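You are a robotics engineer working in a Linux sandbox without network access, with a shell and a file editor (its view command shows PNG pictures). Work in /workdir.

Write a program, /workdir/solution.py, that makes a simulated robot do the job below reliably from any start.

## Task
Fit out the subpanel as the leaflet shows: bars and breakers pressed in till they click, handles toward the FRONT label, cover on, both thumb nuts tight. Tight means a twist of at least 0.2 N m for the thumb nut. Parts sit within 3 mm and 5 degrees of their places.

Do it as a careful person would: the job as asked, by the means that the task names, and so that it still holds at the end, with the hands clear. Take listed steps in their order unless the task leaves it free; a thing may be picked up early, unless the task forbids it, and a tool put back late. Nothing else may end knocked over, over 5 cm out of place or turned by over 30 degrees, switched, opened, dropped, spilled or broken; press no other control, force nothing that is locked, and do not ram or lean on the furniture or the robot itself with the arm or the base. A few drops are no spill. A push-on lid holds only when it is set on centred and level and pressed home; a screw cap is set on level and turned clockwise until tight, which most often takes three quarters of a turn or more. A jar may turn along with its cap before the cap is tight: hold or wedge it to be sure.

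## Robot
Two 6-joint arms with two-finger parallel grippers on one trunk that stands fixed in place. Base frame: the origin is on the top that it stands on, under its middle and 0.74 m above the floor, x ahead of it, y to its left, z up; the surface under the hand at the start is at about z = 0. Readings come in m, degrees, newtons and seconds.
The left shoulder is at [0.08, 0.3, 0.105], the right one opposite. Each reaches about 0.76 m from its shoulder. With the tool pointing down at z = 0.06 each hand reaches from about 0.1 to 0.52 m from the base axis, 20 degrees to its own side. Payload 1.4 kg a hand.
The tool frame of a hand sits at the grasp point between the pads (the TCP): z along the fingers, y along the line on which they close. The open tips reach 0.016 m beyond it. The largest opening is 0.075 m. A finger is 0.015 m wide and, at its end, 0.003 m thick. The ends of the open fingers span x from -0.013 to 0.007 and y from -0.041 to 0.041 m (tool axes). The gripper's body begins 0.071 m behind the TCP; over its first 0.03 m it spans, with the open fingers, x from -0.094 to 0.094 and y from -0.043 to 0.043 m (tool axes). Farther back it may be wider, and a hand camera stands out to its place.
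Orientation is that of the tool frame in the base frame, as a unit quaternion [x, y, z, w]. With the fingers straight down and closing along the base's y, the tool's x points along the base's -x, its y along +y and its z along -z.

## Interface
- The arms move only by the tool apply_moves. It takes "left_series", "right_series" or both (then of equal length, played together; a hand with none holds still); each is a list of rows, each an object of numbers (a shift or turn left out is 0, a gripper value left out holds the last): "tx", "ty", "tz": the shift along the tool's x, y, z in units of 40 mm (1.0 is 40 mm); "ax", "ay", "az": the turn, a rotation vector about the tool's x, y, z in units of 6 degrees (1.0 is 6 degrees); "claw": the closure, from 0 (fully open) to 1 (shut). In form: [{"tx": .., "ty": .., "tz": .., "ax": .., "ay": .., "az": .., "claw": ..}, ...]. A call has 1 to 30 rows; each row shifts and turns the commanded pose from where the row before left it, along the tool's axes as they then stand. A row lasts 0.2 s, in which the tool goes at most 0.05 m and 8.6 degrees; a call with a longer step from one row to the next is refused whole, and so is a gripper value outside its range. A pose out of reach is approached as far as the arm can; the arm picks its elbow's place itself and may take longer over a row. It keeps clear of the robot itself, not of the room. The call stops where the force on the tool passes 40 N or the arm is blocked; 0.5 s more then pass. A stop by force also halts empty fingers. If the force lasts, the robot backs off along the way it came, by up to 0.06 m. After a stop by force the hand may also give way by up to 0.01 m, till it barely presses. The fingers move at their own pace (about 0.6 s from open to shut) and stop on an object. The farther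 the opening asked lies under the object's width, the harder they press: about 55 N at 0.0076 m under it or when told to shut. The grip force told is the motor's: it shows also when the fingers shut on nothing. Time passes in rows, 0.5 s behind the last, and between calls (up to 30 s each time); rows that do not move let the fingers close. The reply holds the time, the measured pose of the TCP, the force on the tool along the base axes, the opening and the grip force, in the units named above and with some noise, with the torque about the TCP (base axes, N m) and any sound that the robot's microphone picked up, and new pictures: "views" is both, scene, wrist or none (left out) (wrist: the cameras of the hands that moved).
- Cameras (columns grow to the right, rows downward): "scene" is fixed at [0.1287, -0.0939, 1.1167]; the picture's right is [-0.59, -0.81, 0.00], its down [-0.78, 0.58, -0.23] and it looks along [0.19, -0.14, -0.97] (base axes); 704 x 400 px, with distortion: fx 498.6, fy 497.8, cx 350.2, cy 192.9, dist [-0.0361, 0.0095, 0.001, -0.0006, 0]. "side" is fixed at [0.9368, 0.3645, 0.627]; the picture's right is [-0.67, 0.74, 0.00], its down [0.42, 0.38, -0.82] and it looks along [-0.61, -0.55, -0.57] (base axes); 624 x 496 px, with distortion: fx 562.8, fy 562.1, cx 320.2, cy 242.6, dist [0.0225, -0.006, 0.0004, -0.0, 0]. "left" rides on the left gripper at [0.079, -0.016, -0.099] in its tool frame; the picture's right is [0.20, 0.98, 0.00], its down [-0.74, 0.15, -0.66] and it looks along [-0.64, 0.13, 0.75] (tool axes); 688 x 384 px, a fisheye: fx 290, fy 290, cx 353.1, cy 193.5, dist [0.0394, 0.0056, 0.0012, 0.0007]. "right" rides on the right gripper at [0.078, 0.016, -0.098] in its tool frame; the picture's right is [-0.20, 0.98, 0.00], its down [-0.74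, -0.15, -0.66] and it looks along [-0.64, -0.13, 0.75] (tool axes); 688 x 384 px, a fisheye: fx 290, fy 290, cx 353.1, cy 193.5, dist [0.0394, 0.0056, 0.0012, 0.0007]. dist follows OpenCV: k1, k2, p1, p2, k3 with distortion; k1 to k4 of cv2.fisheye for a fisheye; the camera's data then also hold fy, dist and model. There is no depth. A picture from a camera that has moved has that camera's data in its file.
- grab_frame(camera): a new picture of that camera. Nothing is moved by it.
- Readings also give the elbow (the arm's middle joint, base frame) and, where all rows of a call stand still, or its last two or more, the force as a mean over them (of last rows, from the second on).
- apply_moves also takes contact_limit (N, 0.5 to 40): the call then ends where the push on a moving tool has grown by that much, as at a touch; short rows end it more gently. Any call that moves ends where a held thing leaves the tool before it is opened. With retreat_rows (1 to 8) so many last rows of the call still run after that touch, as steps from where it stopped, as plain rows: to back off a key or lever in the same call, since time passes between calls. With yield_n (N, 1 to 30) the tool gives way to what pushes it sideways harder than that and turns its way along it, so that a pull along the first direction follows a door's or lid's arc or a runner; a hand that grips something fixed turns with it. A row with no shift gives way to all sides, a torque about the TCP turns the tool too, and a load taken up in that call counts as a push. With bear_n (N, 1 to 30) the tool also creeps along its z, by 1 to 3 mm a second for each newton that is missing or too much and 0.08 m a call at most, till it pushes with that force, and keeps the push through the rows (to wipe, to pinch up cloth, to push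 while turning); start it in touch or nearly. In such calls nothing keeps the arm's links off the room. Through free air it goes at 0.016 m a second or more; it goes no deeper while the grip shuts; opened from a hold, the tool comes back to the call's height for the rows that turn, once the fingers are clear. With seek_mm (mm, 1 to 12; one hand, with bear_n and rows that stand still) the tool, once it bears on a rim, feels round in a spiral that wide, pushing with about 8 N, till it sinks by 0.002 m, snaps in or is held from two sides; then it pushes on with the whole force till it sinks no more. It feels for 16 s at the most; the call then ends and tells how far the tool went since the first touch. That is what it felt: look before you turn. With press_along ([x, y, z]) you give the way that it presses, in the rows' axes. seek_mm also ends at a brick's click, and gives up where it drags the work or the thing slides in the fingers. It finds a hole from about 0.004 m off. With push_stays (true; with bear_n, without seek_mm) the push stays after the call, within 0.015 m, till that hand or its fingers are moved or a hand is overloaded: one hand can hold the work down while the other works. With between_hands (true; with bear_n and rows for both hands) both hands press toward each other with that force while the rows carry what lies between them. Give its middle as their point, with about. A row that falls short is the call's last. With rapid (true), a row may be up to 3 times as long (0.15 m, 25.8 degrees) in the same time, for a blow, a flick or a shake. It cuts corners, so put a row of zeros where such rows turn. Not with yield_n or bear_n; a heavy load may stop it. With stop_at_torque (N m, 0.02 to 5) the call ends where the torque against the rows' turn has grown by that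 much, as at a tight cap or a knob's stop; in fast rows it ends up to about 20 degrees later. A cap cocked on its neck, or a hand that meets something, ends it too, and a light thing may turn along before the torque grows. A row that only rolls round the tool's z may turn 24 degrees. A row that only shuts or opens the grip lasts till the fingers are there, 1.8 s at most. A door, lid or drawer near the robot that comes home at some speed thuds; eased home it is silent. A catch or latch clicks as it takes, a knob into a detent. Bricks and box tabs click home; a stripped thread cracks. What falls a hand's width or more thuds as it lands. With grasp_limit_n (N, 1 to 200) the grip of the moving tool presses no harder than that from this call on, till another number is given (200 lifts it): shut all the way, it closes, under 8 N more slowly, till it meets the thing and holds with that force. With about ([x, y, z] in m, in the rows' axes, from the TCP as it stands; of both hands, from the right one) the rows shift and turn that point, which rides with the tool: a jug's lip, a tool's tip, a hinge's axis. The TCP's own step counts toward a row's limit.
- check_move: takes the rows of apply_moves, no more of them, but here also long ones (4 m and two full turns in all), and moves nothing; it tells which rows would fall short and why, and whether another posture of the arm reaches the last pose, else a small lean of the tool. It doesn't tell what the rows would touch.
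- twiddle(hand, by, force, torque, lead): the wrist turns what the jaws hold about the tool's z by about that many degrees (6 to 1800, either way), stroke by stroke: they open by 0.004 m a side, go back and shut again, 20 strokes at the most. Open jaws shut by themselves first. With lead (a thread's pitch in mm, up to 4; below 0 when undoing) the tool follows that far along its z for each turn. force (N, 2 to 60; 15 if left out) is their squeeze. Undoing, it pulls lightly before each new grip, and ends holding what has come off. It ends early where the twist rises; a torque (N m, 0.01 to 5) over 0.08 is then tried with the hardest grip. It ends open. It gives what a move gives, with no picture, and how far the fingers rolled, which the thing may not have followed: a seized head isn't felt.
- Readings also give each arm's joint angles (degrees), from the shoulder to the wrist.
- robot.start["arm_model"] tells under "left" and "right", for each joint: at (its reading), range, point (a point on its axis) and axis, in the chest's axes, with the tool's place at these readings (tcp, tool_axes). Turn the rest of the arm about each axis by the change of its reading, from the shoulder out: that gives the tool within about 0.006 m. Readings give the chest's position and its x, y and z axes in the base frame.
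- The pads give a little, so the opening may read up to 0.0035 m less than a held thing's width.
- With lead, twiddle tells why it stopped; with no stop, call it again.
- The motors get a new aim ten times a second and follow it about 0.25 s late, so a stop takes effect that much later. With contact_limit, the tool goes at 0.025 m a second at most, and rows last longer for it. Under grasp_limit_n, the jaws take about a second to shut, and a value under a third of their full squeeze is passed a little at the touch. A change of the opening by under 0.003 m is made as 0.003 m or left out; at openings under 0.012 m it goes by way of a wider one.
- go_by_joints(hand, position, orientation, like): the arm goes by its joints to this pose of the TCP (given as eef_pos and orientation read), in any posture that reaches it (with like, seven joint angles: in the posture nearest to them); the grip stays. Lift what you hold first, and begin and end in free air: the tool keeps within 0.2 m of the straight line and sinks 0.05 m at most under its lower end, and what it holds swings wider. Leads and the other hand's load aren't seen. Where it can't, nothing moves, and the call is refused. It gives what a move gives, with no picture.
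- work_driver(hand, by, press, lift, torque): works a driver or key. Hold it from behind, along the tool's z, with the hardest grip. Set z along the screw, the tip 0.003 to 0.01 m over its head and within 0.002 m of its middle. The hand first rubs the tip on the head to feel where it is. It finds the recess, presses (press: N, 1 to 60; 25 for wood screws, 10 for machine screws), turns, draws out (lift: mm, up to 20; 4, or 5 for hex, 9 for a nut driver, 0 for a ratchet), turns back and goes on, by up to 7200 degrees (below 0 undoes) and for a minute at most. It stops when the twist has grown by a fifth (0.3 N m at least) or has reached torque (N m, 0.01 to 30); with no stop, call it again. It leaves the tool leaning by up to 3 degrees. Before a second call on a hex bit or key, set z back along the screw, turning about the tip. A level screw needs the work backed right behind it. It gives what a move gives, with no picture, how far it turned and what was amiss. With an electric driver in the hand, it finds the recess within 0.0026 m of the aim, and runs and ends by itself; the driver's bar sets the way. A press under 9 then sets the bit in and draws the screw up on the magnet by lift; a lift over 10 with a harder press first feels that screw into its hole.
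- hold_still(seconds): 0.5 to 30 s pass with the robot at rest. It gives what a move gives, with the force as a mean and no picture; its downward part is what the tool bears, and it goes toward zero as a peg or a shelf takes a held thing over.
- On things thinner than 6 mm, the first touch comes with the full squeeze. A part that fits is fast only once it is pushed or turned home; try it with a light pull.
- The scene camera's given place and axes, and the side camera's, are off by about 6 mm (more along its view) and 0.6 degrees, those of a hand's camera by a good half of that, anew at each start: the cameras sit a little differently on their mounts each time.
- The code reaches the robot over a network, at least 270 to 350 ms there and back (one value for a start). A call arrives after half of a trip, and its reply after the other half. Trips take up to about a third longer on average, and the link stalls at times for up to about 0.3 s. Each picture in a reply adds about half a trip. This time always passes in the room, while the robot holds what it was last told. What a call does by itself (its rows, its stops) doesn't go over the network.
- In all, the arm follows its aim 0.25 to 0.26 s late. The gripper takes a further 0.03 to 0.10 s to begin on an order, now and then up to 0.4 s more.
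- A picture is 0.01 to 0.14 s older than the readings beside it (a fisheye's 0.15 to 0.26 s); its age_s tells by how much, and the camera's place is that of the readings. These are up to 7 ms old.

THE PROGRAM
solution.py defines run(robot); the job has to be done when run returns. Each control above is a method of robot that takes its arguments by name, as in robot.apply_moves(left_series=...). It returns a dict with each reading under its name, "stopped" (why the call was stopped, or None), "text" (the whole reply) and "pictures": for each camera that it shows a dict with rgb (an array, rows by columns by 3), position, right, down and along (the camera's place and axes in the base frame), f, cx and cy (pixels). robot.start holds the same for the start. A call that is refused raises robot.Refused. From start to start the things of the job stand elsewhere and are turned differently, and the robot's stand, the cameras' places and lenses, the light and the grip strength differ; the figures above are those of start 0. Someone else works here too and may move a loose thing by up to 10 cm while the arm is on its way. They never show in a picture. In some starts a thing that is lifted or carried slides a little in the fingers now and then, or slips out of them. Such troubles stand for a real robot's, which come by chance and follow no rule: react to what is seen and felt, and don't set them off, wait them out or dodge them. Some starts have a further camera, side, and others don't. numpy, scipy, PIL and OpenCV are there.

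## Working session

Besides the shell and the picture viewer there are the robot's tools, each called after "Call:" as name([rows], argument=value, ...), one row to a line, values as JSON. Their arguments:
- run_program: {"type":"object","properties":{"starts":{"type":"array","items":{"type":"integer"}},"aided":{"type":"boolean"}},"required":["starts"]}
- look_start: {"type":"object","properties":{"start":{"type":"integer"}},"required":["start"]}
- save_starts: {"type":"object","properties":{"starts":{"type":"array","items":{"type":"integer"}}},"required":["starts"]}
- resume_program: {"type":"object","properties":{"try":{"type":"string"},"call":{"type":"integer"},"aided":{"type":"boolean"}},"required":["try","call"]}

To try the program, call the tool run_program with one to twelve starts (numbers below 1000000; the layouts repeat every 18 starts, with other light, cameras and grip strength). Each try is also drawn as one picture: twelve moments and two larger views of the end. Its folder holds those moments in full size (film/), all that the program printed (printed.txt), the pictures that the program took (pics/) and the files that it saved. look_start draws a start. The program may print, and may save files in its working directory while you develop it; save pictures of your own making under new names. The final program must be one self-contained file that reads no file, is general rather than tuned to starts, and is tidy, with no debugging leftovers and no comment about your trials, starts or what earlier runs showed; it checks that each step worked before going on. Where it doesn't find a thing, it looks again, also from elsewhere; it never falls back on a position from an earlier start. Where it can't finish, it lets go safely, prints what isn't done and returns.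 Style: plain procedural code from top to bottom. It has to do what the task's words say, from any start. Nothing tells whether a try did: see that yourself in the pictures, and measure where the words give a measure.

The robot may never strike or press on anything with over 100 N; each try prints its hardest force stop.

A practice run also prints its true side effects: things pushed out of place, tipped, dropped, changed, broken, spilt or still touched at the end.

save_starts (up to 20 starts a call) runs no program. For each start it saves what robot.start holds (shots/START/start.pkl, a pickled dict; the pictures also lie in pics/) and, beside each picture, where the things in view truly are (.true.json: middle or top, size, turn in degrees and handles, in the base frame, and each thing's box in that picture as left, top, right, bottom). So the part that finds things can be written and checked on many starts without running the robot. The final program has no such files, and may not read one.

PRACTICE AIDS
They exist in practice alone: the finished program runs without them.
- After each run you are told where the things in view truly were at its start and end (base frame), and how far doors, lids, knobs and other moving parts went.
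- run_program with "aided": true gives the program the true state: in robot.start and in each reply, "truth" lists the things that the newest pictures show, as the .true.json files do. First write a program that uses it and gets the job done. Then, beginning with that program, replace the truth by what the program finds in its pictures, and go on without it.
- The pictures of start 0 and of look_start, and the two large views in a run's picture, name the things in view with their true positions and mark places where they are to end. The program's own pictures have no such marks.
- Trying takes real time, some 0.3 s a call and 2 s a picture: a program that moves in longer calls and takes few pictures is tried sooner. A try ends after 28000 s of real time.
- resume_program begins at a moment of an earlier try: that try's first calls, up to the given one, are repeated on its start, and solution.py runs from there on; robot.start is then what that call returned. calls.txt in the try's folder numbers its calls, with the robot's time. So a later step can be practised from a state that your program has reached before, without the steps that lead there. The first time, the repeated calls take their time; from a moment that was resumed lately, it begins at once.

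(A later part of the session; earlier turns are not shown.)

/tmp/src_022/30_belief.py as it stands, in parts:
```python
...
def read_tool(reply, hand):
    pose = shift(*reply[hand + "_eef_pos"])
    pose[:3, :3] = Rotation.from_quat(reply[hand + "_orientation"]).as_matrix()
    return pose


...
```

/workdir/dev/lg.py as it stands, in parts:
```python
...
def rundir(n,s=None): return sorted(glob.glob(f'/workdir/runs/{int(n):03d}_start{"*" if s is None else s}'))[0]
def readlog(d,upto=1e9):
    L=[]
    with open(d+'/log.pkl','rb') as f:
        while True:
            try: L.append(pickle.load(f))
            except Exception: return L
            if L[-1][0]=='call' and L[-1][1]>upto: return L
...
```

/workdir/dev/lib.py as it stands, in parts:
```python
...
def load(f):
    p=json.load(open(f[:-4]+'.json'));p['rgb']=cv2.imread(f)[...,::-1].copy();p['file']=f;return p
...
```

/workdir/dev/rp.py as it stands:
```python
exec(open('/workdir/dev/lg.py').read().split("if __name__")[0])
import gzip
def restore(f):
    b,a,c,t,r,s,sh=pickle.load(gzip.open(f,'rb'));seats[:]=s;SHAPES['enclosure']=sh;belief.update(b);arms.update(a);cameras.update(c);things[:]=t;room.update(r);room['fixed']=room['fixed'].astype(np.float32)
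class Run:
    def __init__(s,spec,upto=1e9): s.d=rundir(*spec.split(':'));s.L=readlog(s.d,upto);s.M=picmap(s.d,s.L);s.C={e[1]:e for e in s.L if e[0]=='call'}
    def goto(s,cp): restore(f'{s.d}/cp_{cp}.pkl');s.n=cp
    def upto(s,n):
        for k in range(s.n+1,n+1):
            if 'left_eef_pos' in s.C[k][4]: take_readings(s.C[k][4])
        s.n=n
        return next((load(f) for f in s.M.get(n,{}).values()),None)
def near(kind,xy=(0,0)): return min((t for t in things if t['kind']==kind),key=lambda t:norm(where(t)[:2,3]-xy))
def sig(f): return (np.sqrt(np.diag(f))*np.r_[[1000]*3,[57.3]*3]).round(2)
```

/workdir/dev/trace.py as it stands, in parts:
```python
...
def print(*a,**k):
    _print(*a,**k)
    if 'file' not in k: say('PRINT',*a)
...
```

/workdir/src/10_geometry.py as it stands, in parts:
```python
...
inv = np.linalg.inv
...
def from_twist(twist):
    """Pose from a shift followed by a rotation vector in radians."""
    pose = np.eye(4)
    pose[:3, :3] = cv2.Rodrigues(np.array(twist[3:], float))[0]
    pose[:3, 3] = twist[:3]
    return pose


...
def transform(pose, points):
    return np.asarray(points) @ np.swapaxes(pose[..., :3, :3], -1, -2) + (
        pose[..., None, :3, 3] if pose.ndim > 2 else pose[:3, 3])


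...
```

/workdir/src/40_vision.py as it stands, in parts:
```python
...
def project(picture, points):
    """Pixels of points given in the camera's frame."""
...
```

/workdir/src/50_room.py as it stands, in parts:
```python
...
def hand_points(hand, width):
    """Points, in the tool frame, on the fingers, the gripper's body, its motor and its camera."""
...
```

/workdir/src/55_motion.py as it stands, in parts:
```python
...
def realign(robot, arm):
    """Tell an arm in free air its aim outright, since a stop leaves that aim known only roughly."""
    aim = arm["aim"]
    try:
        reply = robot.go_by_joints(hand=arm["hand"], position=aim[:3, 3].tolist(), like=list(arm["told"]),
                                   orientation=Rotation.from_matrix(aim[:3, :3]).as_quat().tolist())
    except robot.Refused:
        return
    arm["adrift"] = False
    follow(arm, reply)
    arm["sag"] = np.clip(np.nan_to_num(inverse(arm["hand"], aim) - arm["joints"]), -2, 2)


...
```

View /workdir/v/m1.png

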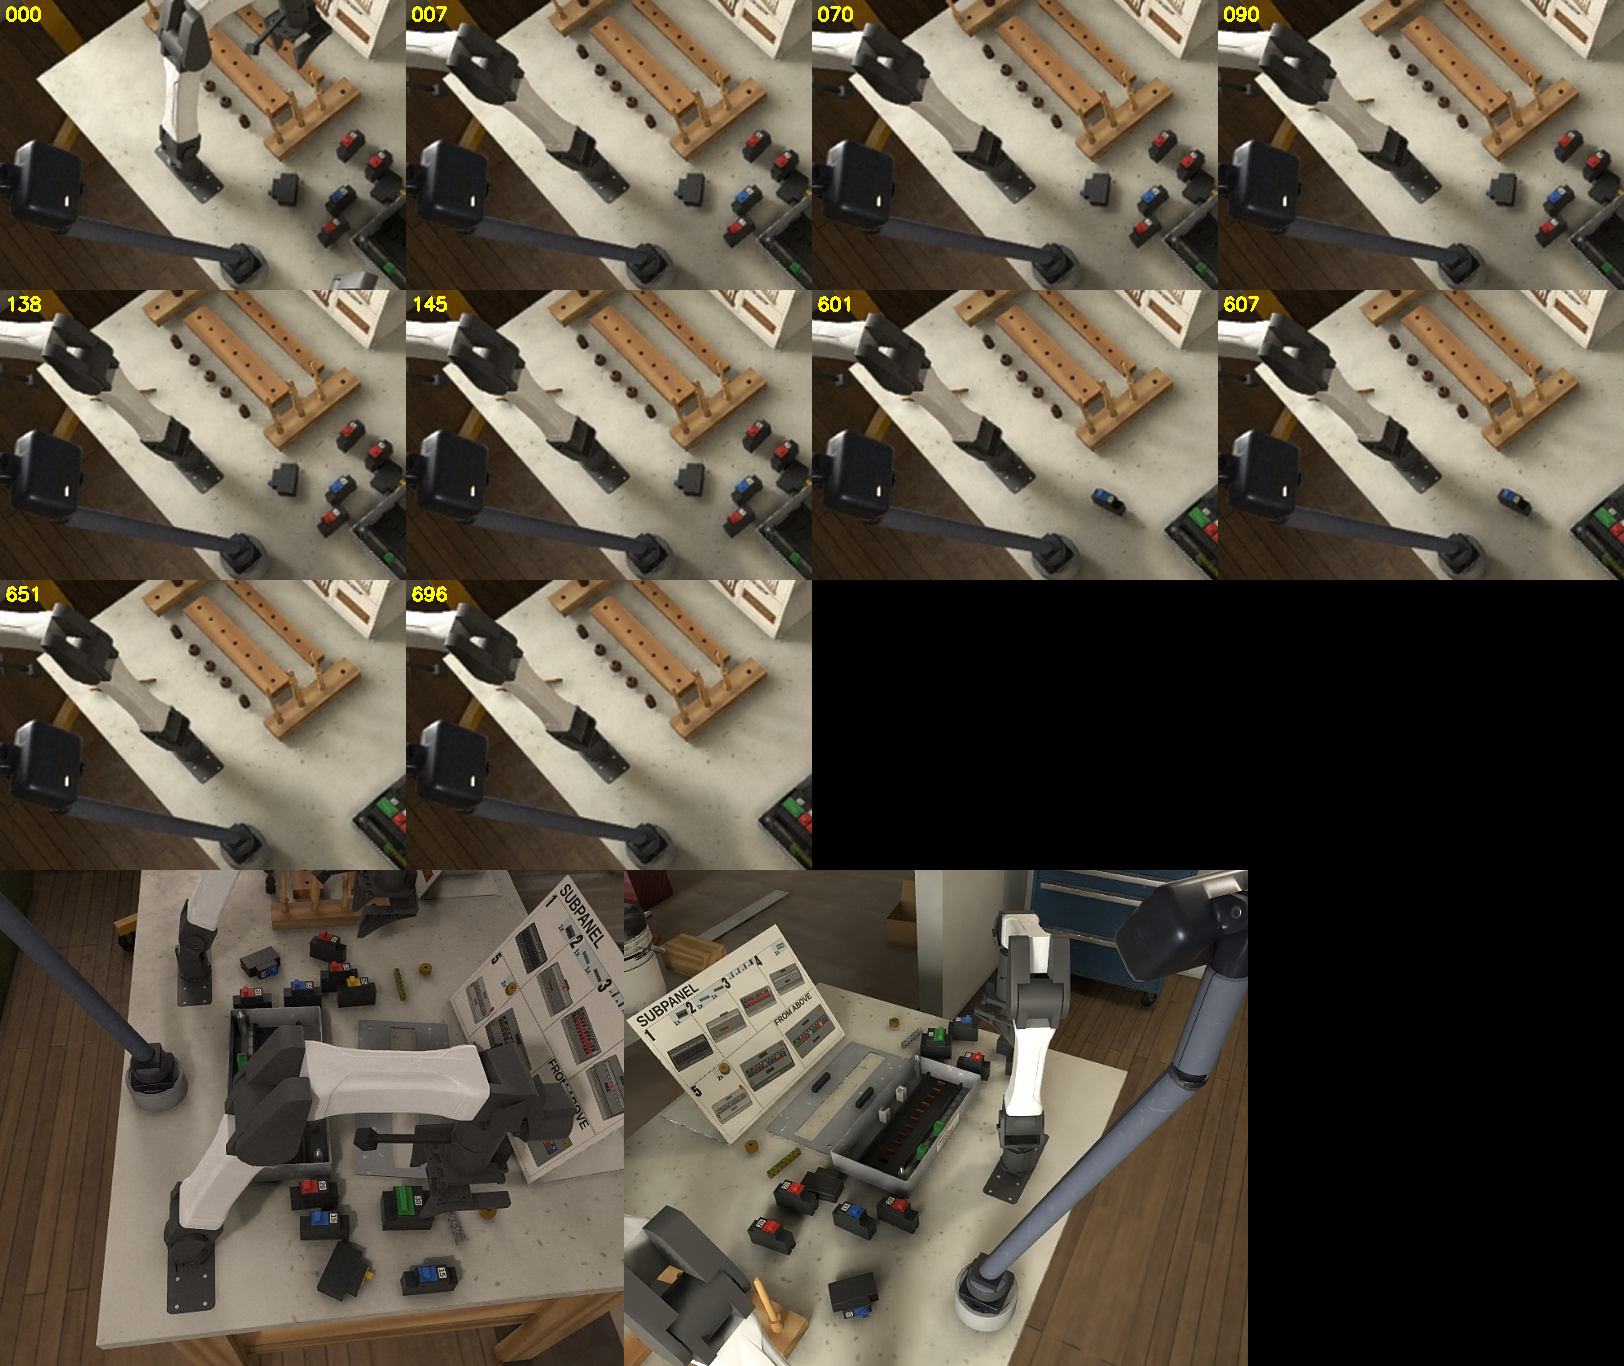

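```bash
cd /workdir && python dev/tv.py 037:82 0-63 | cut -c1-120 | grep -v found; cat > exp/path1.py <<'EOF'
exec(open('/workdir/dev/rp.py').read())
# low passes of the left hand over the neighbour's side
def paths(spec,hand='left',lo=0,hi=1e9):
    d=rundir(*spec.split(':'));L=readlog(d);prev=L[0][1]
    for e in L:
        if e[0]!='call' or 'left_eef_pos' not in e[4]: continue
        if lo<=e[1]<=hi and hand+'_series' in e[3]:
            T=read_tool(prev,hand);P=[T]
            for r in e[3][hand+'_series']:
                T=T@from_twist(np.r_[[r.get(k,0)*.04 for k in ('tx','ty','tz')],np.radians([6*r.get(k,0) for k in ('ax','ay','az')])]);P.append(T)
            yield e[1],np.array(P),e[4][hand+'_width']
        prev=e[4]
if __name__=='__main__':
    for spec in sys.argv[1:]:
        print(spec)
        for n,P,w in paths(spec):
            Q=transform(P,hand_points('left',w)).reshape(-1,3);Q=Q[(Q[:,1]>0.37)&(Q[:,0]>0.12)]
            if len(Q):
                q=Q[Q[:,2].argmin()];far=Q[Q[:,1]>0.6];f=far[far[:,2].argmin()] if len(far) else np.zeros(3)
                print(' ',n,(q*1000).round(),(f*1000).round())
EOF
python exp/path1.py 037:82 037:81
```

```text
[0] == survey ['blue' 'brass' 'cover' 'green' 'nut' 'red' 'silver' 'yellow' 'enclosure']
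[20] inspect [ 109. -230.] 0
[24] inspect [ 105. -369.] 0
[25] >> left hand out of reach approached as far as the arm can: row 9 (row 9: the arm would meet the other arm; short b
[26] inspect [ 279. -501.] 0
[30] inspect [ 198. -592.] 0
[32] inspect [500. -90.] 0
[34] inspect [ 541. -602.] 0
[36] inspect [394. -82.] 0
[38] inspect [ 510. -290.] 0
[40] inspect [ 505. -375.] 0
[42] inspect [255. -0.] 0
[47] inspect [220. -63.] 60
[50] inspect [ 461. -559.] 60
[52] inspect [ 100. -372.] 60
[56] >> left hand out of reach approached as far as the arm can: row 24 (row 24: the arm would meet the other arm; short
[57] inspect [203. 80.] 60
[63] surveyed missing [] real 358
[63] == silver st0 [ 456 -562] right g17/0 cost 1 real 358 cpu 71 t 268
037:82
  2 [392. 373. 183.] [228. 615. 187.]
  6 [138. 723. 185.] [138. 723. 185.]
  13 [485. 381. 191.] [359. 601. 200.]
  14 [350. 598. 196.] [325. 618. 196.]
  22 [121. 705. 184.] [121. 705. 184.]
  27 [527. 403. 173.] [0. 0. 0.]
  28 [467. 528. 168.] [399. 605. 168.]
  55 [529. 381. 171.] [387. 611. 175.]
  56 [546. 373. 257.] [0. 0. 0.]
  61 [310. 382. 189.] [141. 605. 190.]
  397 [426. 371. 179.] [270. 611. 179.]
  414 [391. 395. 167.] [245. 600. 173.]
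  415 [196. 629. 169.] [196. 629. 169.]
  465 [338. 626. 182.] [338. 626. 182.]
  466 [415. 371. 225.] [0. 0. 0.]
  484 [415. 412. 178.] [246. 615. 181.]
  485 [146. 683. 196.] [146. 683. 196.]
  512 [125. 635. 218.] [125. 635. 218.]
  542 [319. 371. 197.] [215. 601. 249.]
  543 [194. 575. 198.] [148. 605. 200.]
  545 [153. 643. 186.] [153. 643. 186.]
  548 [381. 384. 189.] [235. 605. 192.]
  607 [506. 383. 166.] [362. 614. 173.]
  610 [501. 398. 157.] [372. 603. 161.]
  611 [374. 602. 161.] [374. 602. 161.]
  620 [152. 629. 271.] [152. 629. 271.]
  623 [128. 646. 206.] [128. 646. 206.]
  624 [131. 642. 204.] [131. 642. 204.]
037:81
  2 [388. 394. 183.] [235. 611. 186.]
  6 [127. 649. 207.] [127. 649. 207.]
  13 [349. 376. 202.] [199. 606. 208.]
  33 [155. 710. 215.] [155. 710. 215.]
  38 [233. 383. 151.] [139. 608. 175.]
  47 [404. 376. 214.] [261. 601. 218.]
  50 [397. 403. 212.] [236. 617. 217.]
  58 [383. 373. 217.] [218. 608. 223.]
  61 [381. 400. 219.] [224. 610. 222.]
  64 [453. 402. 220.] [285. 617. 221.]
  126 [402. 373. 220.] [259. 601. 227.]
  127 [202. 638. 224.] [202. 638. 224.]
  234 [339. 376. 205.] [166. 611. 215.]
  318 [341. 387. 188.] [0. 0. 0.]
  319 [343. 383. 193.] [0. 0. 0.]
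  320 [345. 385. 165.] [0. 0. 0.]
  321 [344. 385. 166.] [0. 0. 0.]
  322 [344. 385. 146.] [0. 0. 0.]
  323 [361. 413. 146.] [0. 0. 0.]
  324 [361. 413. 145.] [0. 0. 0.]
  325 [362. 413. 172.] [0. 0. 0.]
  326 [362. 413. 172.] [0. 0. 0.]
  345 [388. 383. 215.] [242. 605. 223.]
  346 [121. 671. 230.] [121. 671. 230.]
  410 [273. 377. 166.] [126. 601. 175.]
  438 [352. 387. 217.] [207. 603. 225.]
  499 [248. 390. 160.] [129. 600. 175.]
  533 [512. 371. 224.] [0. 0. 0.]
  534 [461. 469. 225.] [266. 759. 233.]
  706 [506. 383. 204.] [355. 608. 206.]
  707 [518. 374. 271.] [0. 0. 0.]
  854 [311. 381. 194.] [133. 610. 201.]
```

```bash
cd /workdir && python - <<'EOF'
exec(open('/workdir/dev/rp.py').read())
import glob,re
# top-down (table plane) view of the first overview picture of each layout
best={}
for d in sorted(glob.glob('/workdir/runs/03[0127]_start*')):
    s=int(d.split('start')[1]);F=sorted(glob.glob(d+'/pics/*_scene.png'))
    if len(F)>1: best[s%18]=(s,F[1])
print({k:v[0] for k,v in sorted(best.items())})
ims=[]
for k in range(18):
    if k not in best: ims.append(np.zeros((250,400,3),np.uint8));continue
    s,f=best[k];pic=load(f);eye=np.eye(4);eye[:3,:3]=np.c_[pic['right'],pic['down'],pic['along']];eye[:3,3]=pic['position']
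    xs=np.linspace(.9,-.1,250);ys=np.linspace(.9,-.7,400);G=np.stack([*np.meshgrid(xs,ys,indexing='ij'),np.zeros((250,400))],-1).reshape(-1,3)
    px=project(pic,transform(inv(eye),G)).reshape(250,400,2).astype(np.float32)
    im=cv2.remap(cv2.imread(f),px[...,0],px[...,1],cv2.INTER_LINEAR);cv2.putText(im,f'{k} ({s})',(5,245),0,.6,(0,255,255),2);ims.append(im)
ims+=[0*ims[0]]*2
cv2.imwrite('/workdir/v/m1.png',np.vstack([np.hstack(ims[i:i+4]) for i in range(0,20,4)]))
EOF
```

```text
{0: 90, 1: 73, 2: 74, 3: 93, 4: 76, 5: 77, 6: 78, 7: 79, 8: 80, 9: 81, 10: 82, 11: 83, 12: 66, 13: 67, 14: 68, 15: 105, 16: 70, 17: 71}
```

View /workdir/v/m1.png

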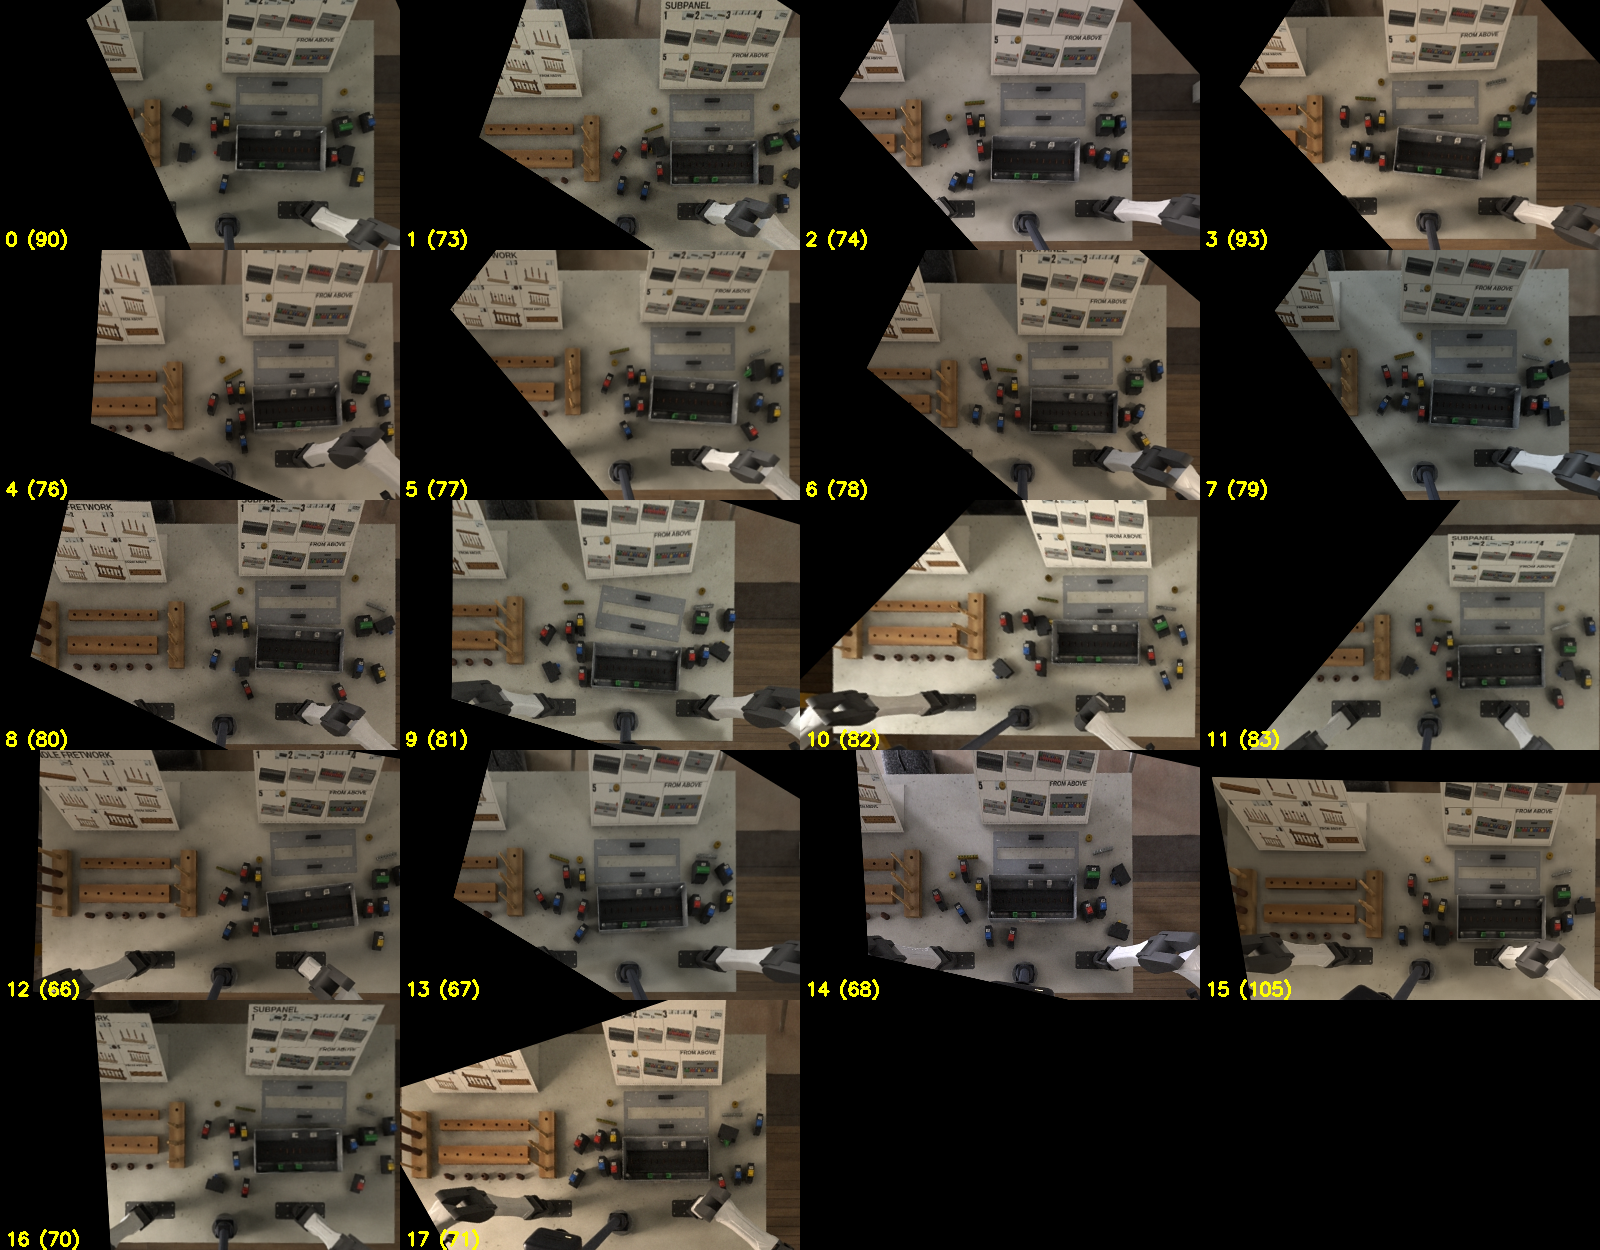

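```bash
cd /workdir && cat > /tmp/t3.py <<'EOF'
exec(open('/workdir/dev/rp.py').read())
import glob
# project scene pictures on vertical planes y = const, through the stands
ims=[]
for d,ysn in (('031_start71',(0.305,0.81)),('037_start81',(0.445,)),('031_start66',(0.145,0.655)),('037_start82',(0.195,0.70))):
    f=sorted(glob.glob(f'/workdir/runs/{d}/pics/*_scene.png'))[1];pic=load(f);eye=np.eye(4);eye[:3,:3]=np.c_[pic['right'],pic['down'],pic['along']];eye[:3,3]=pic['position']
    for y in ysn:
        xs=np.linspace(.15,.6,450);zs=np.linspace(.32,-.06,380);Zg,Xg=np.meshgrid(zs,xs,indexing='ij');G=np.stack([Xg,0*Xg+y,Zg],-1).reshape(-1,3)
        px=project(pic,transform(inv(eye),G)).reshape(380,450,2).astype(np.float32)
        im=cv2.remap(cv2.imread(f),px[...,0],px[...,1],cv2.INTER_CUBIC)
        for z in (0,.05,.1,.15,.2,.25): r=int((.32-z)*1000);cv2.line(im,(0,r),(30,r),(0,255,255),1);cv2.line(im,(420,r),(450,r),(0,255,255),1);cv2.putText(im,str(z),(32,r+4),0,.4,(0,255,255),1)
        cv2.putText(im,f'{d} y={y}',(5,15),0,.5,(0,255,255),1);ims.append(im)
ims+=[0*ims[0]]
cv2.imwrite('/workdir/v/m1.png',np.vstack([np.hstack(ims[i:i+4]) for i in (0,4)]))
EOF
python /tmp/t3.py
```

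```text
(no output)
```

View /workdir/v/m1.png

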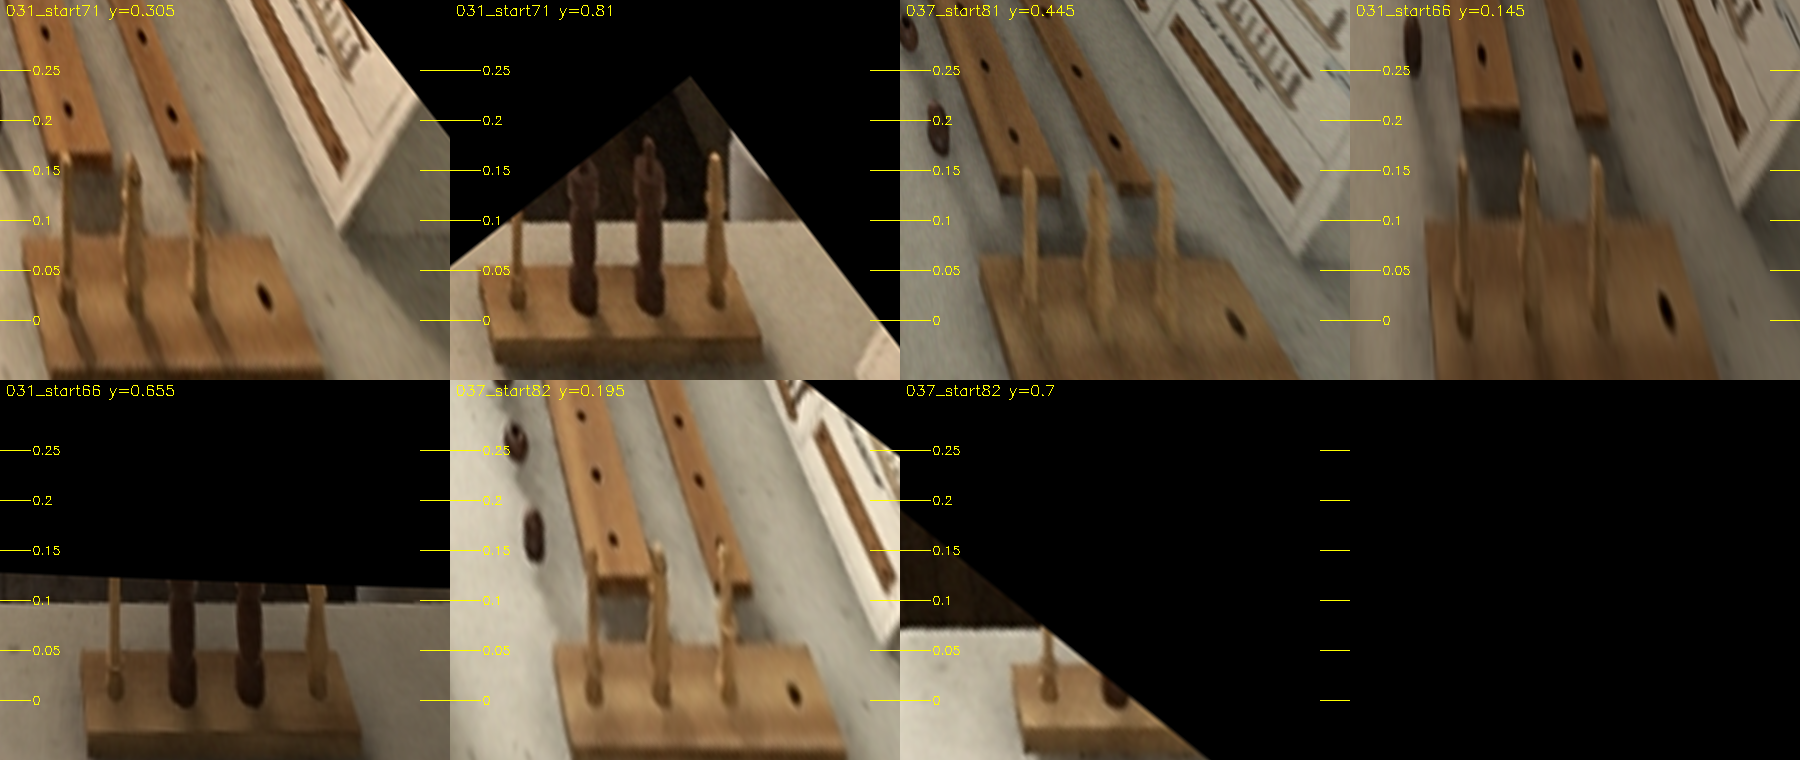

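```bash
cd /workdir && sed -n '/^def shoulder/,$p' src/10_geometry.py; sed -n 1,40p src/10_geometry.py | grep -n "=" | head -20; grep -n "UPPER_ARM\|JOINT_LOW\|JOINT_HIGH" src/10_geometry.py | head; grep -n "UNSEEN_HEIGHT\|0\.155\|> 0\.2)" src/*.py
```

```text
def shoulder(hand):
    return np.array([0.06, 0.3 * SIDE[hand], 0.105])


def reach_to(places):
    """How far places on the table are from the nearer shoulder."""
    return np.min([norm(places - shoulder(hand)[:2], axis=-1) for hand in SIDE], 0)


def links(hand, joints):
    """Poses of the six links and of the tool for one or many sets of joint angles."""
    q = np.moveaxis(np.asarray(joints, float), -1, 0)
    steps = [shift(*shoulder(hand)) @ spin(Z, q[0]), shift(0.02) @ spin(Y, q[1]),
             shift(z=UPPER_ARM) @ spin(Y, q[2] - 90), shift(*FOREARM) @ spin(Y, q[3] - 90),
             shift(z=-WRIST_LINK) @ spin(X, q[4]), DOWN @ spin(Z, q[5]), shift(*WRIST_TO_TCP)]
    return list(itertools.accumulate(steps, np.matmul))


def forward(hand, joints):
    return links(hand, joints)[-1]


def inverse(hand, pose):
    """Joint angles for one or many tool poses; not a number where the arm is too short."""
    wrist = pose[..., :3, 3] - pose[..., :3, :3] @ WRIST_TO_TCP - shoulder(hand)
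    yaw = np.degrees(np.arctan2(wrist[..., 1], wrist[..., 0]))
    local = spin(Z, -yaw) @ pose
    lean = np.degrees(np.arcsin(np.clip(local[..., 1, 2], -1, 1)))
    pitch = np.arctan2(-local[..., 0, 2], -local[..., 2, 2])
    rest = DOWN @ spin(X, -lean) @ spin(Y, -np.degrees(pitch)) @ local
    roll = np.degrees(np.arctan2(rest[..., 1, 0], rest[..., 0, 0]))
    out = np.hypot(wrist[..., 0], wrist[..., 1]) - 0.02 + WRIST_LINK * np.sin(pitch)
    up = wrist[..., 2] + WRIST_LINK * np.cos(pitch)
    a, b = UPPER_ARM, norm(FOREARM)
    cosine = (out ** 2 + up ** 2 - a * a - b * b) / (2 * a * b)
    bend = np.arccos(np.where(np.abs(cosine) <= 1, cosine, np.nan))
    tilt = np.degrees(np.arctan2(out, up) - np.arctan2(b * np.sin(bend), a + b * np.cos(bend)))
    elbow = np.degrees(bend + np.arctan2(FOREARM[2], FOREARM[0]))
    return np.stack([yaw, tilt, elbow, np.degrees(pitch) + 180 - tilt - elbow, lean, roll], -1)


def room_in_joints(joints):
    """Degrees left to the nearest joint limit or to the stretched elbow; negative out of reach."""
    room = np.minimum(joints - JOINT_LOW, JOINT_HIGH - joints).min(-1)
    return np.nan_to_num(np.minimum(room, (joints[..., 2] - 22) / 2), nan=-90.0)


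def joint_twists(chain):
    """The base-frame twist of each joint for one radian, as columns."""
    return np.array([adjoint(link)[:, 3 + axis] for link, axis in zip(chain, JOINT_AXES)]).T


def jacobian(hand, joints):
    """Shift of the TCP and turn of the tool along the base axes for one radian of each joint."""
    chain = links(hand, joints)
    return adjoint(shift(*-chain[-1][:3, 3])) @ joint_twists(chain)


def gravity_torques(chain):
    """Rough torque of the arm's own weight about each joint."""
    at = [link[:3, 3] for link in chain]
    masses = [(1.2, (at[1] + at[2]) / 2, 2), (1.0, (at[2] + at[3]) / 2, 3), (0.7, at[4], 4),
              (0.8, transform(chain[-1], (-0.03, 0.0, -0.1)), 6)]
    twists = joint_twists(chain)
    return sum((np.arange(6) < borne_by) * (-9.8 * mass * np.array([0, 0, 1, y, -x, 0]) @ twists)
               for mass, (x, y, _), borne_by in masses)


18:X, Y, Z = 0, 1, 2
19:inv = np.linalg.inv
20:norm = np.linalg.norm
23:def shift(x=0.0, y=0.0, z=0.0):
25:    place = np.stack(np.broadcast_arrays(x, y, z), -1)
26:    pose = np.tile(np.eye(4), place.shape[:-1] + (1, 1))
27:    pose[..., :3, 3] = place
33:    angle = np.radians(degrees)
34:    pose = np.tile(np.eye(4), np.shape(angle) + (1, 1))
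35:    i, j = (axis + 1) % 3, (axis + 2) % 3
36:    pose[..., i, i] = pose[..., j, j] = np.cos(angle)
37:    pose[..., j, i] = np.sin(angle)
38:    pose[..., i, j] = -np.sin(angle)
83:JOINT_LOW = np.array([-140.0, -88.0, 2.0, -88.0, -88.0, -118.0])
84:JOINT_HIGH = np.array([140.0, 118.0, 175.0, 88.0, 88.0, 118.0])
87:UPPER_ARM, FOREARM, WRIST_LINK = 0.264, (0.245, 0.0, 0.06), 0.074
104:             shift(z=UPPER_ARM) @ spin(Y, q[2] - 90), shift(*FOREARM) @ spin(Y, q[3] - 90),
124:    a, b = UPPER_ARM, norm(FOREARM)
134:    room = np.minimum(joints - JOINT_LOW, JOINT_HIGH - joints).min(-1)
src/65_finding.py:224:        needed += 0.3 * (widen(room["fixed"], 0.02)[cells(pose[:3, 3])] > 0.155)
src/70_survey.py:4:UNSEEN_HEIGHT = 0.15
src/70_survey.py:40:    floor = (shown.sum(0) * CELL > 0.2) & ((shown & bare).sum(0) < 0.1 * shown.sum(0)) & (np.abs(y) > 0.41)
src/70_survey.py:60:    unseen = ~shown * np.select([spots[..., X] > 0.25, spots[..., X] > 0.15], [UNSEEN_HEIGHT, 0.035])
src/75_planning.py:77:    return maps + [(widen(heights * (heights > 0.2), 0.04), 2.0)]
src/90_main.py:86:    room["fixed"] = np.full(MAP_SIZE, UNSEEN_HEIGHT, np.float32)
```

```bash
cd /workdir && wc -l src/*.py && cat src/70_survey.py
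```

```text
   158 src/10_geometry.py
   125 src/20_shapes.py
   191 src/30_belief.py
   272 src/40_vision.py
   192 src/50_room.py
   177 src/55_motion.py
    68 src/60_grasps.py
   342 src/65_finding.py
   122 src/67_fallen.py
   190 src/70_survey.py
   236 src/75_planning.py
   397 src/80_handling.py
    97 src/90_main.py
  2567 total
# ---------------------------------------------------------------- surveying the table

PARKED = np.array([130.0, 10.0, 78.0, 65.0, 0.0, 0.0])
UNSEEN_HEIGHT = 0.15


def parked_joints(arm):
    return PARKED * (SIDE[arm["hand"]], 1, 1, 1, 1, 1)


def is_parked(arm):
    return np.abs(arm["joints"] - parked_joints(arm)).max() < 15


def park(robot, arm):
    """Fold an arm up and swing it aside, out of the other's way and out of the scene camera's sight."""
    if not is_parked(arm):
        travel(robot, arm, tool_at(arm, parked_joints(arm)))


def take_turn(robot, arm):
    """Clear the table for one arm."""
    for other in arms.values():
        if other is not arm:
            park(robot, other)


def map_feet():
    """The heights of the robot's own fixed parts: the camera's mast and the arms' feet."""
    feet = [pillar(POLE, 0.058, 0.11), pillar(POLE - (0.01, 0), 0.03, 0.6)]
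    for hand in SIDE:
        feet += [pillar(shoulder(hand)[:2], 0.03, 0.14),
                 box((0, 90), 300 * SIDE[hand] + np.array([-105, 105]), (0, 12), BLACK)["points"]]
    return draw_blocks(feet)


def off_table(spots, shown, bare):
    """Which columns of the map lie beyond the table's ends: outward from where a broad strip shows no table."""
    shown, y = shown & (np.abs(spots[..., X] - 0.2) < 0.25), spots[0, :, Y]
    floor = (shown.sum(0) * CELL > 0.2) & ((shown & bare).sum(0) < 0.1 * shown.sum(0)) & (np.abs(y) > 0.41)
    floor = cv2.morphologyEx(np.uint8(floor[None]), cv2.MORPH_OPEN, np.ones((1, round(0.07 / CELL)), np.uint8))[0] > 0
    return (y < y[floor & (y < 0)].max(initial=-1) + 0.03) | (y > y[floor & (y > 0)].min(initial=1) - 0.03)


def map_clutter(view):
    """Heights to keep above: over what the scene picture shows but no known thing explains."""
    spots = MAP_CORNER + CELL * np.stack(np.indices(MAP_SIZE), -1)
    numbers = pixel_numbers(view, np.pad(spots, ((0, 0), (0, 0), (0, 1))))
    shown, known = view["shown"][numbers], (view["body"] >= 0)[numbers]
    bare = known | (misfit(view["seen"], np.multiply(TABLE, 1.3)) < 0.3)[numbers]
    odd = (np.maximum(view["odd"], busy(view))[numbers] > 0.75) & (spots[..., X] > 0.07)
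    odd &= (widen(known.astype(np.uint8), 0.014) == 0) & ~off_table(spots, shown, bare)
    _, pieces, sizes, _ = cv2.connectedComponentsWithStats(odd.astype(np.uint8))
    areas = sizes[:, cv2.CC_STAT_AREA] * CELL ** 2
    shadows = np.isin(np.arange(len(areas)), pieces[widen(known.astype(np.uint8), 0.02) > 0]) & (not missing_kinds())
    odd &= (areas > np.where(shadows, 12e-4, 1.5e-4))[pieces]
    solid_parts = 1 - widen(1 - widen(odd.astype(np.uint8), 0.026), 0.026)
    inward = cv2.distanceTransform(solid_parts, cv2.DIST_L2, 3) * CELL
    heights = np.minimum(0.09 + 1.5 * inward, 0.3) * solid_parts
    unseen = ~shown * np.select([spots[..., X] > 0.25, spots[..., X] > 0.15], [UNSEEN_HEIGHT, 0.035])
    room["fixed"] = np.max([heights, unseen, map_feet()], 0).astype(np.float32)
    _, _, sizes, middles = cv2.connectedComponentsWithStats(solid_parts)
    view["specks"] = MAP_CORNER + CELL * middles[sizes[:, 2:4].max(1) * CELL < 0.13, ::-1]


def overview(robot):
    """Park both arms and take in the whole table from the scene camera."""
    for arm in arms.values():
        park(robot, arm)
    picture = robot.grab_frame(camera="scene")["pictures"]["scene"]
    for thing in things:
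        fit = not thing["lost"] and sight(picture, cameras["scene"], thing)
        if thing is enclosure() and not (fit and fit["good"]) and "cover" not in missing_kinds():
            lose(thing)
    view = compare(picture, cameras["scene"])
    find(view, ["enclosure"], places_around((0.35, 0), (0.3, 0.65), 0.01))
    find(view, ["cover"], places_around((0.35, 0), (0.3, 0.65), 0.005))
    map_clutter(view)
    return view


def viewpoint(arm, place, roll):
    """A clear pose of the tool that aims at a place from about a hand's length, as upright as can be; or None."""
    points = load_points(arm, 0.075)
    outward = place[:2] - shoulder(arm["hand"])[:2]
    heading = spin(Z, np.degrees(np.arctan2(outward[1], outward[0])))
    leans, turns, gaps = map(np.ravel, np.meshgrid(np.arange(0.0, 56, 4), (0, -30, 30, -60, 60), (0.11, 0.14, 0.18)))
    poses = shift(*place[:2], 0.02) @ heading @ spin(Y, -leans) @ spin(Z, roll + turns) @ DOWN @ shift(z=-gaps)
    joints = joints_for(arm, poses)
    clear = headroom(widen(height_map(), 0.025), poses, points) > 0.015
    clear &= self_clearance(arm, joints, points) > 0.02
    cost = np.where(clear & (room_in_joints(joints) > 2), leans + np.abs(turns) / 3 + 200 * gaps, np.inf)
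    return poses[cost.argmin()] if np.isfinite(cost.min()) else None


def visit(robot, arm, place, roll):
    """Take a picture of a place with a hand's camera; None if the arm can't get there."""
    pose = viewpoint(arm, place, roll)
    if pose is None or find_way(arm, pose) is None:
        return None
    take_turn(robot, arm)
    travel(robot, arm, pose, claw=None if arm["holds"] else 0.0)
    return look(robot, arm)[0]


def view_of(robot, place, roll):
    """A view of a place from the camera of the nearest hand that can get there, or None."""
    for arm in sorted(arms.values(), key=lambda a: norm(place - shoulder(a["hand"])[:2])):
        picture = visit(robot, arm, place, roll)
        if picture:
            return compare(picture, cameras[arm["hand"]])
    return None


def inspect(robot, place, roll):
    """Look for missing things on the table around a place."""
    view = view_of(robot, place, roll)
    if view:
        find(view, missing_kinds(), places_around(place, 0.15, 0.004))


def recover(robot, whole, part, place):
    """Look from all sides for a lost part that may lie on or against other things around a place."""
    for _ in range(2):
        keep_above(place, 0.15)
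        views = [whole]
        for view in filter(None, (view_of(robot, place, roll) for roll in (0, 70, -70, 130, -130))):
            views.append({key: view[key] for key in ("picture", "eye", "size", "shown", "depth", "seen", "odd")})
        pose, score = likeliest_pose(views, part, place)
        if len(views) > 2 and score > (1.0 if part["kind"] == "nut" else 0.5) + 0.1 * times_refuted(part["kind"], pose):
            reset_frame(part, None, pose, TUMBLED)
            part.update(lost=False, fallen=True)
        if not part["lost"] or norm(pose[:2, 3] - place) < 0.04:
            return
        place = pose[:2, 3]


def calibrate(robot):
    """Let each arm see the enclosure from three sides, which tells the filter how that arm errs."""
    for hand, arm in arms.items():
        for along, roll in ((0.1, 0), (0.05, 60), (0.12, -60)):
            visit(robot, arm, transform(where(enclosure()), (-SIDE[hand] * along, 0, 0)), roll)


def list_leads(view, comb):
    """Places worth a look, the likeliest first, each with the kind expected there or None.

    They are where the scene picture suggests a missing thing, where one was lost and, to comb the table, everywhere.
    """
    middle = where(enclosure())[:2, 3] if enclosure() else np.array([0.3, -0.1])
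    guesses = all_guesses(view, missing_kinds(), places_around((0.33, 0), (0.28, 0.7), 0.005))
    last_seen = [(last_place(t), t["kind"]) for t in things if t["lost"] and not t["seated"]]
    leads = [(g["pose"][:2, 3], g["kind"], g["score"]) for g in guesses]
    leads += [(place, None, 1.0) for place in view["specks"]] + [(place, kind, 0.2) for place, kind in last_seen]
    if comb:
        leads += [(place, None, 0.8 * ~view["shown"][pixel_numbers(view, [[*place, 0.0]])[0]])
                  for place in places_around(middle + (0.05, 0.06), (0.19, 0.42), 0.125)]
    doubts = [3 * max(norm(place - middle), 0.33) - score - any(norm(place - p) < 0.13 for p, _ in last_seen)
              + 0.5 * sum(norm(place - p) < 0.07 for p in room["in vain"]) for place, _, score in leads]
    return [leads[k][:2] for k in np.argsort(doubts)]


def survey(robot):
    """Find whatever is missing: follow the scene camera's leads with a hand's camera, then comb the table."""
    for part in loose_parts():
        part["lost"] = not is_held(part) and part["kind"] not in wanted_kinds()
    view = overview(robot)
    if enclosure() and not room["calibrated"]:
        calibrate(robot)
        room["calibrated"] = True
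    for lap, roll in enumerate((0, 60, -60)):
        if not missing_kinds():
            break
        visited = []
        for place, kind in list_leads(view, comb=lap > 0):
            missing, known = missing_kinds(), [where(part)[:2, 3] for part in loose_parts()]
            fresh = all(norm(place - p) > 0.07 for p in visited) and all(norm(place - p) > 0.03 for p in known)
            if fresh and len(visited) < 10 + 8 * lap and (kind in missing if kind else missing):
                inspect(robot, place, roll)
                visited.append(place)
                if len(loose_parts()) == len(known) and missing_kinds() == missing:
                    room["in vain"].append(place)
        for part in things:
            if part["lost"] and not part["seated"] and part["kind"] in missing_kinds() and enclosure():
                inside = transform(where(enclosure()), (0.18 * lap - 0.27, 0, 0))[:2]
                recover(robot, view, part, inside if lap else last_place(part))
        view = overview(robot)
    room["surveyed"] = True
```

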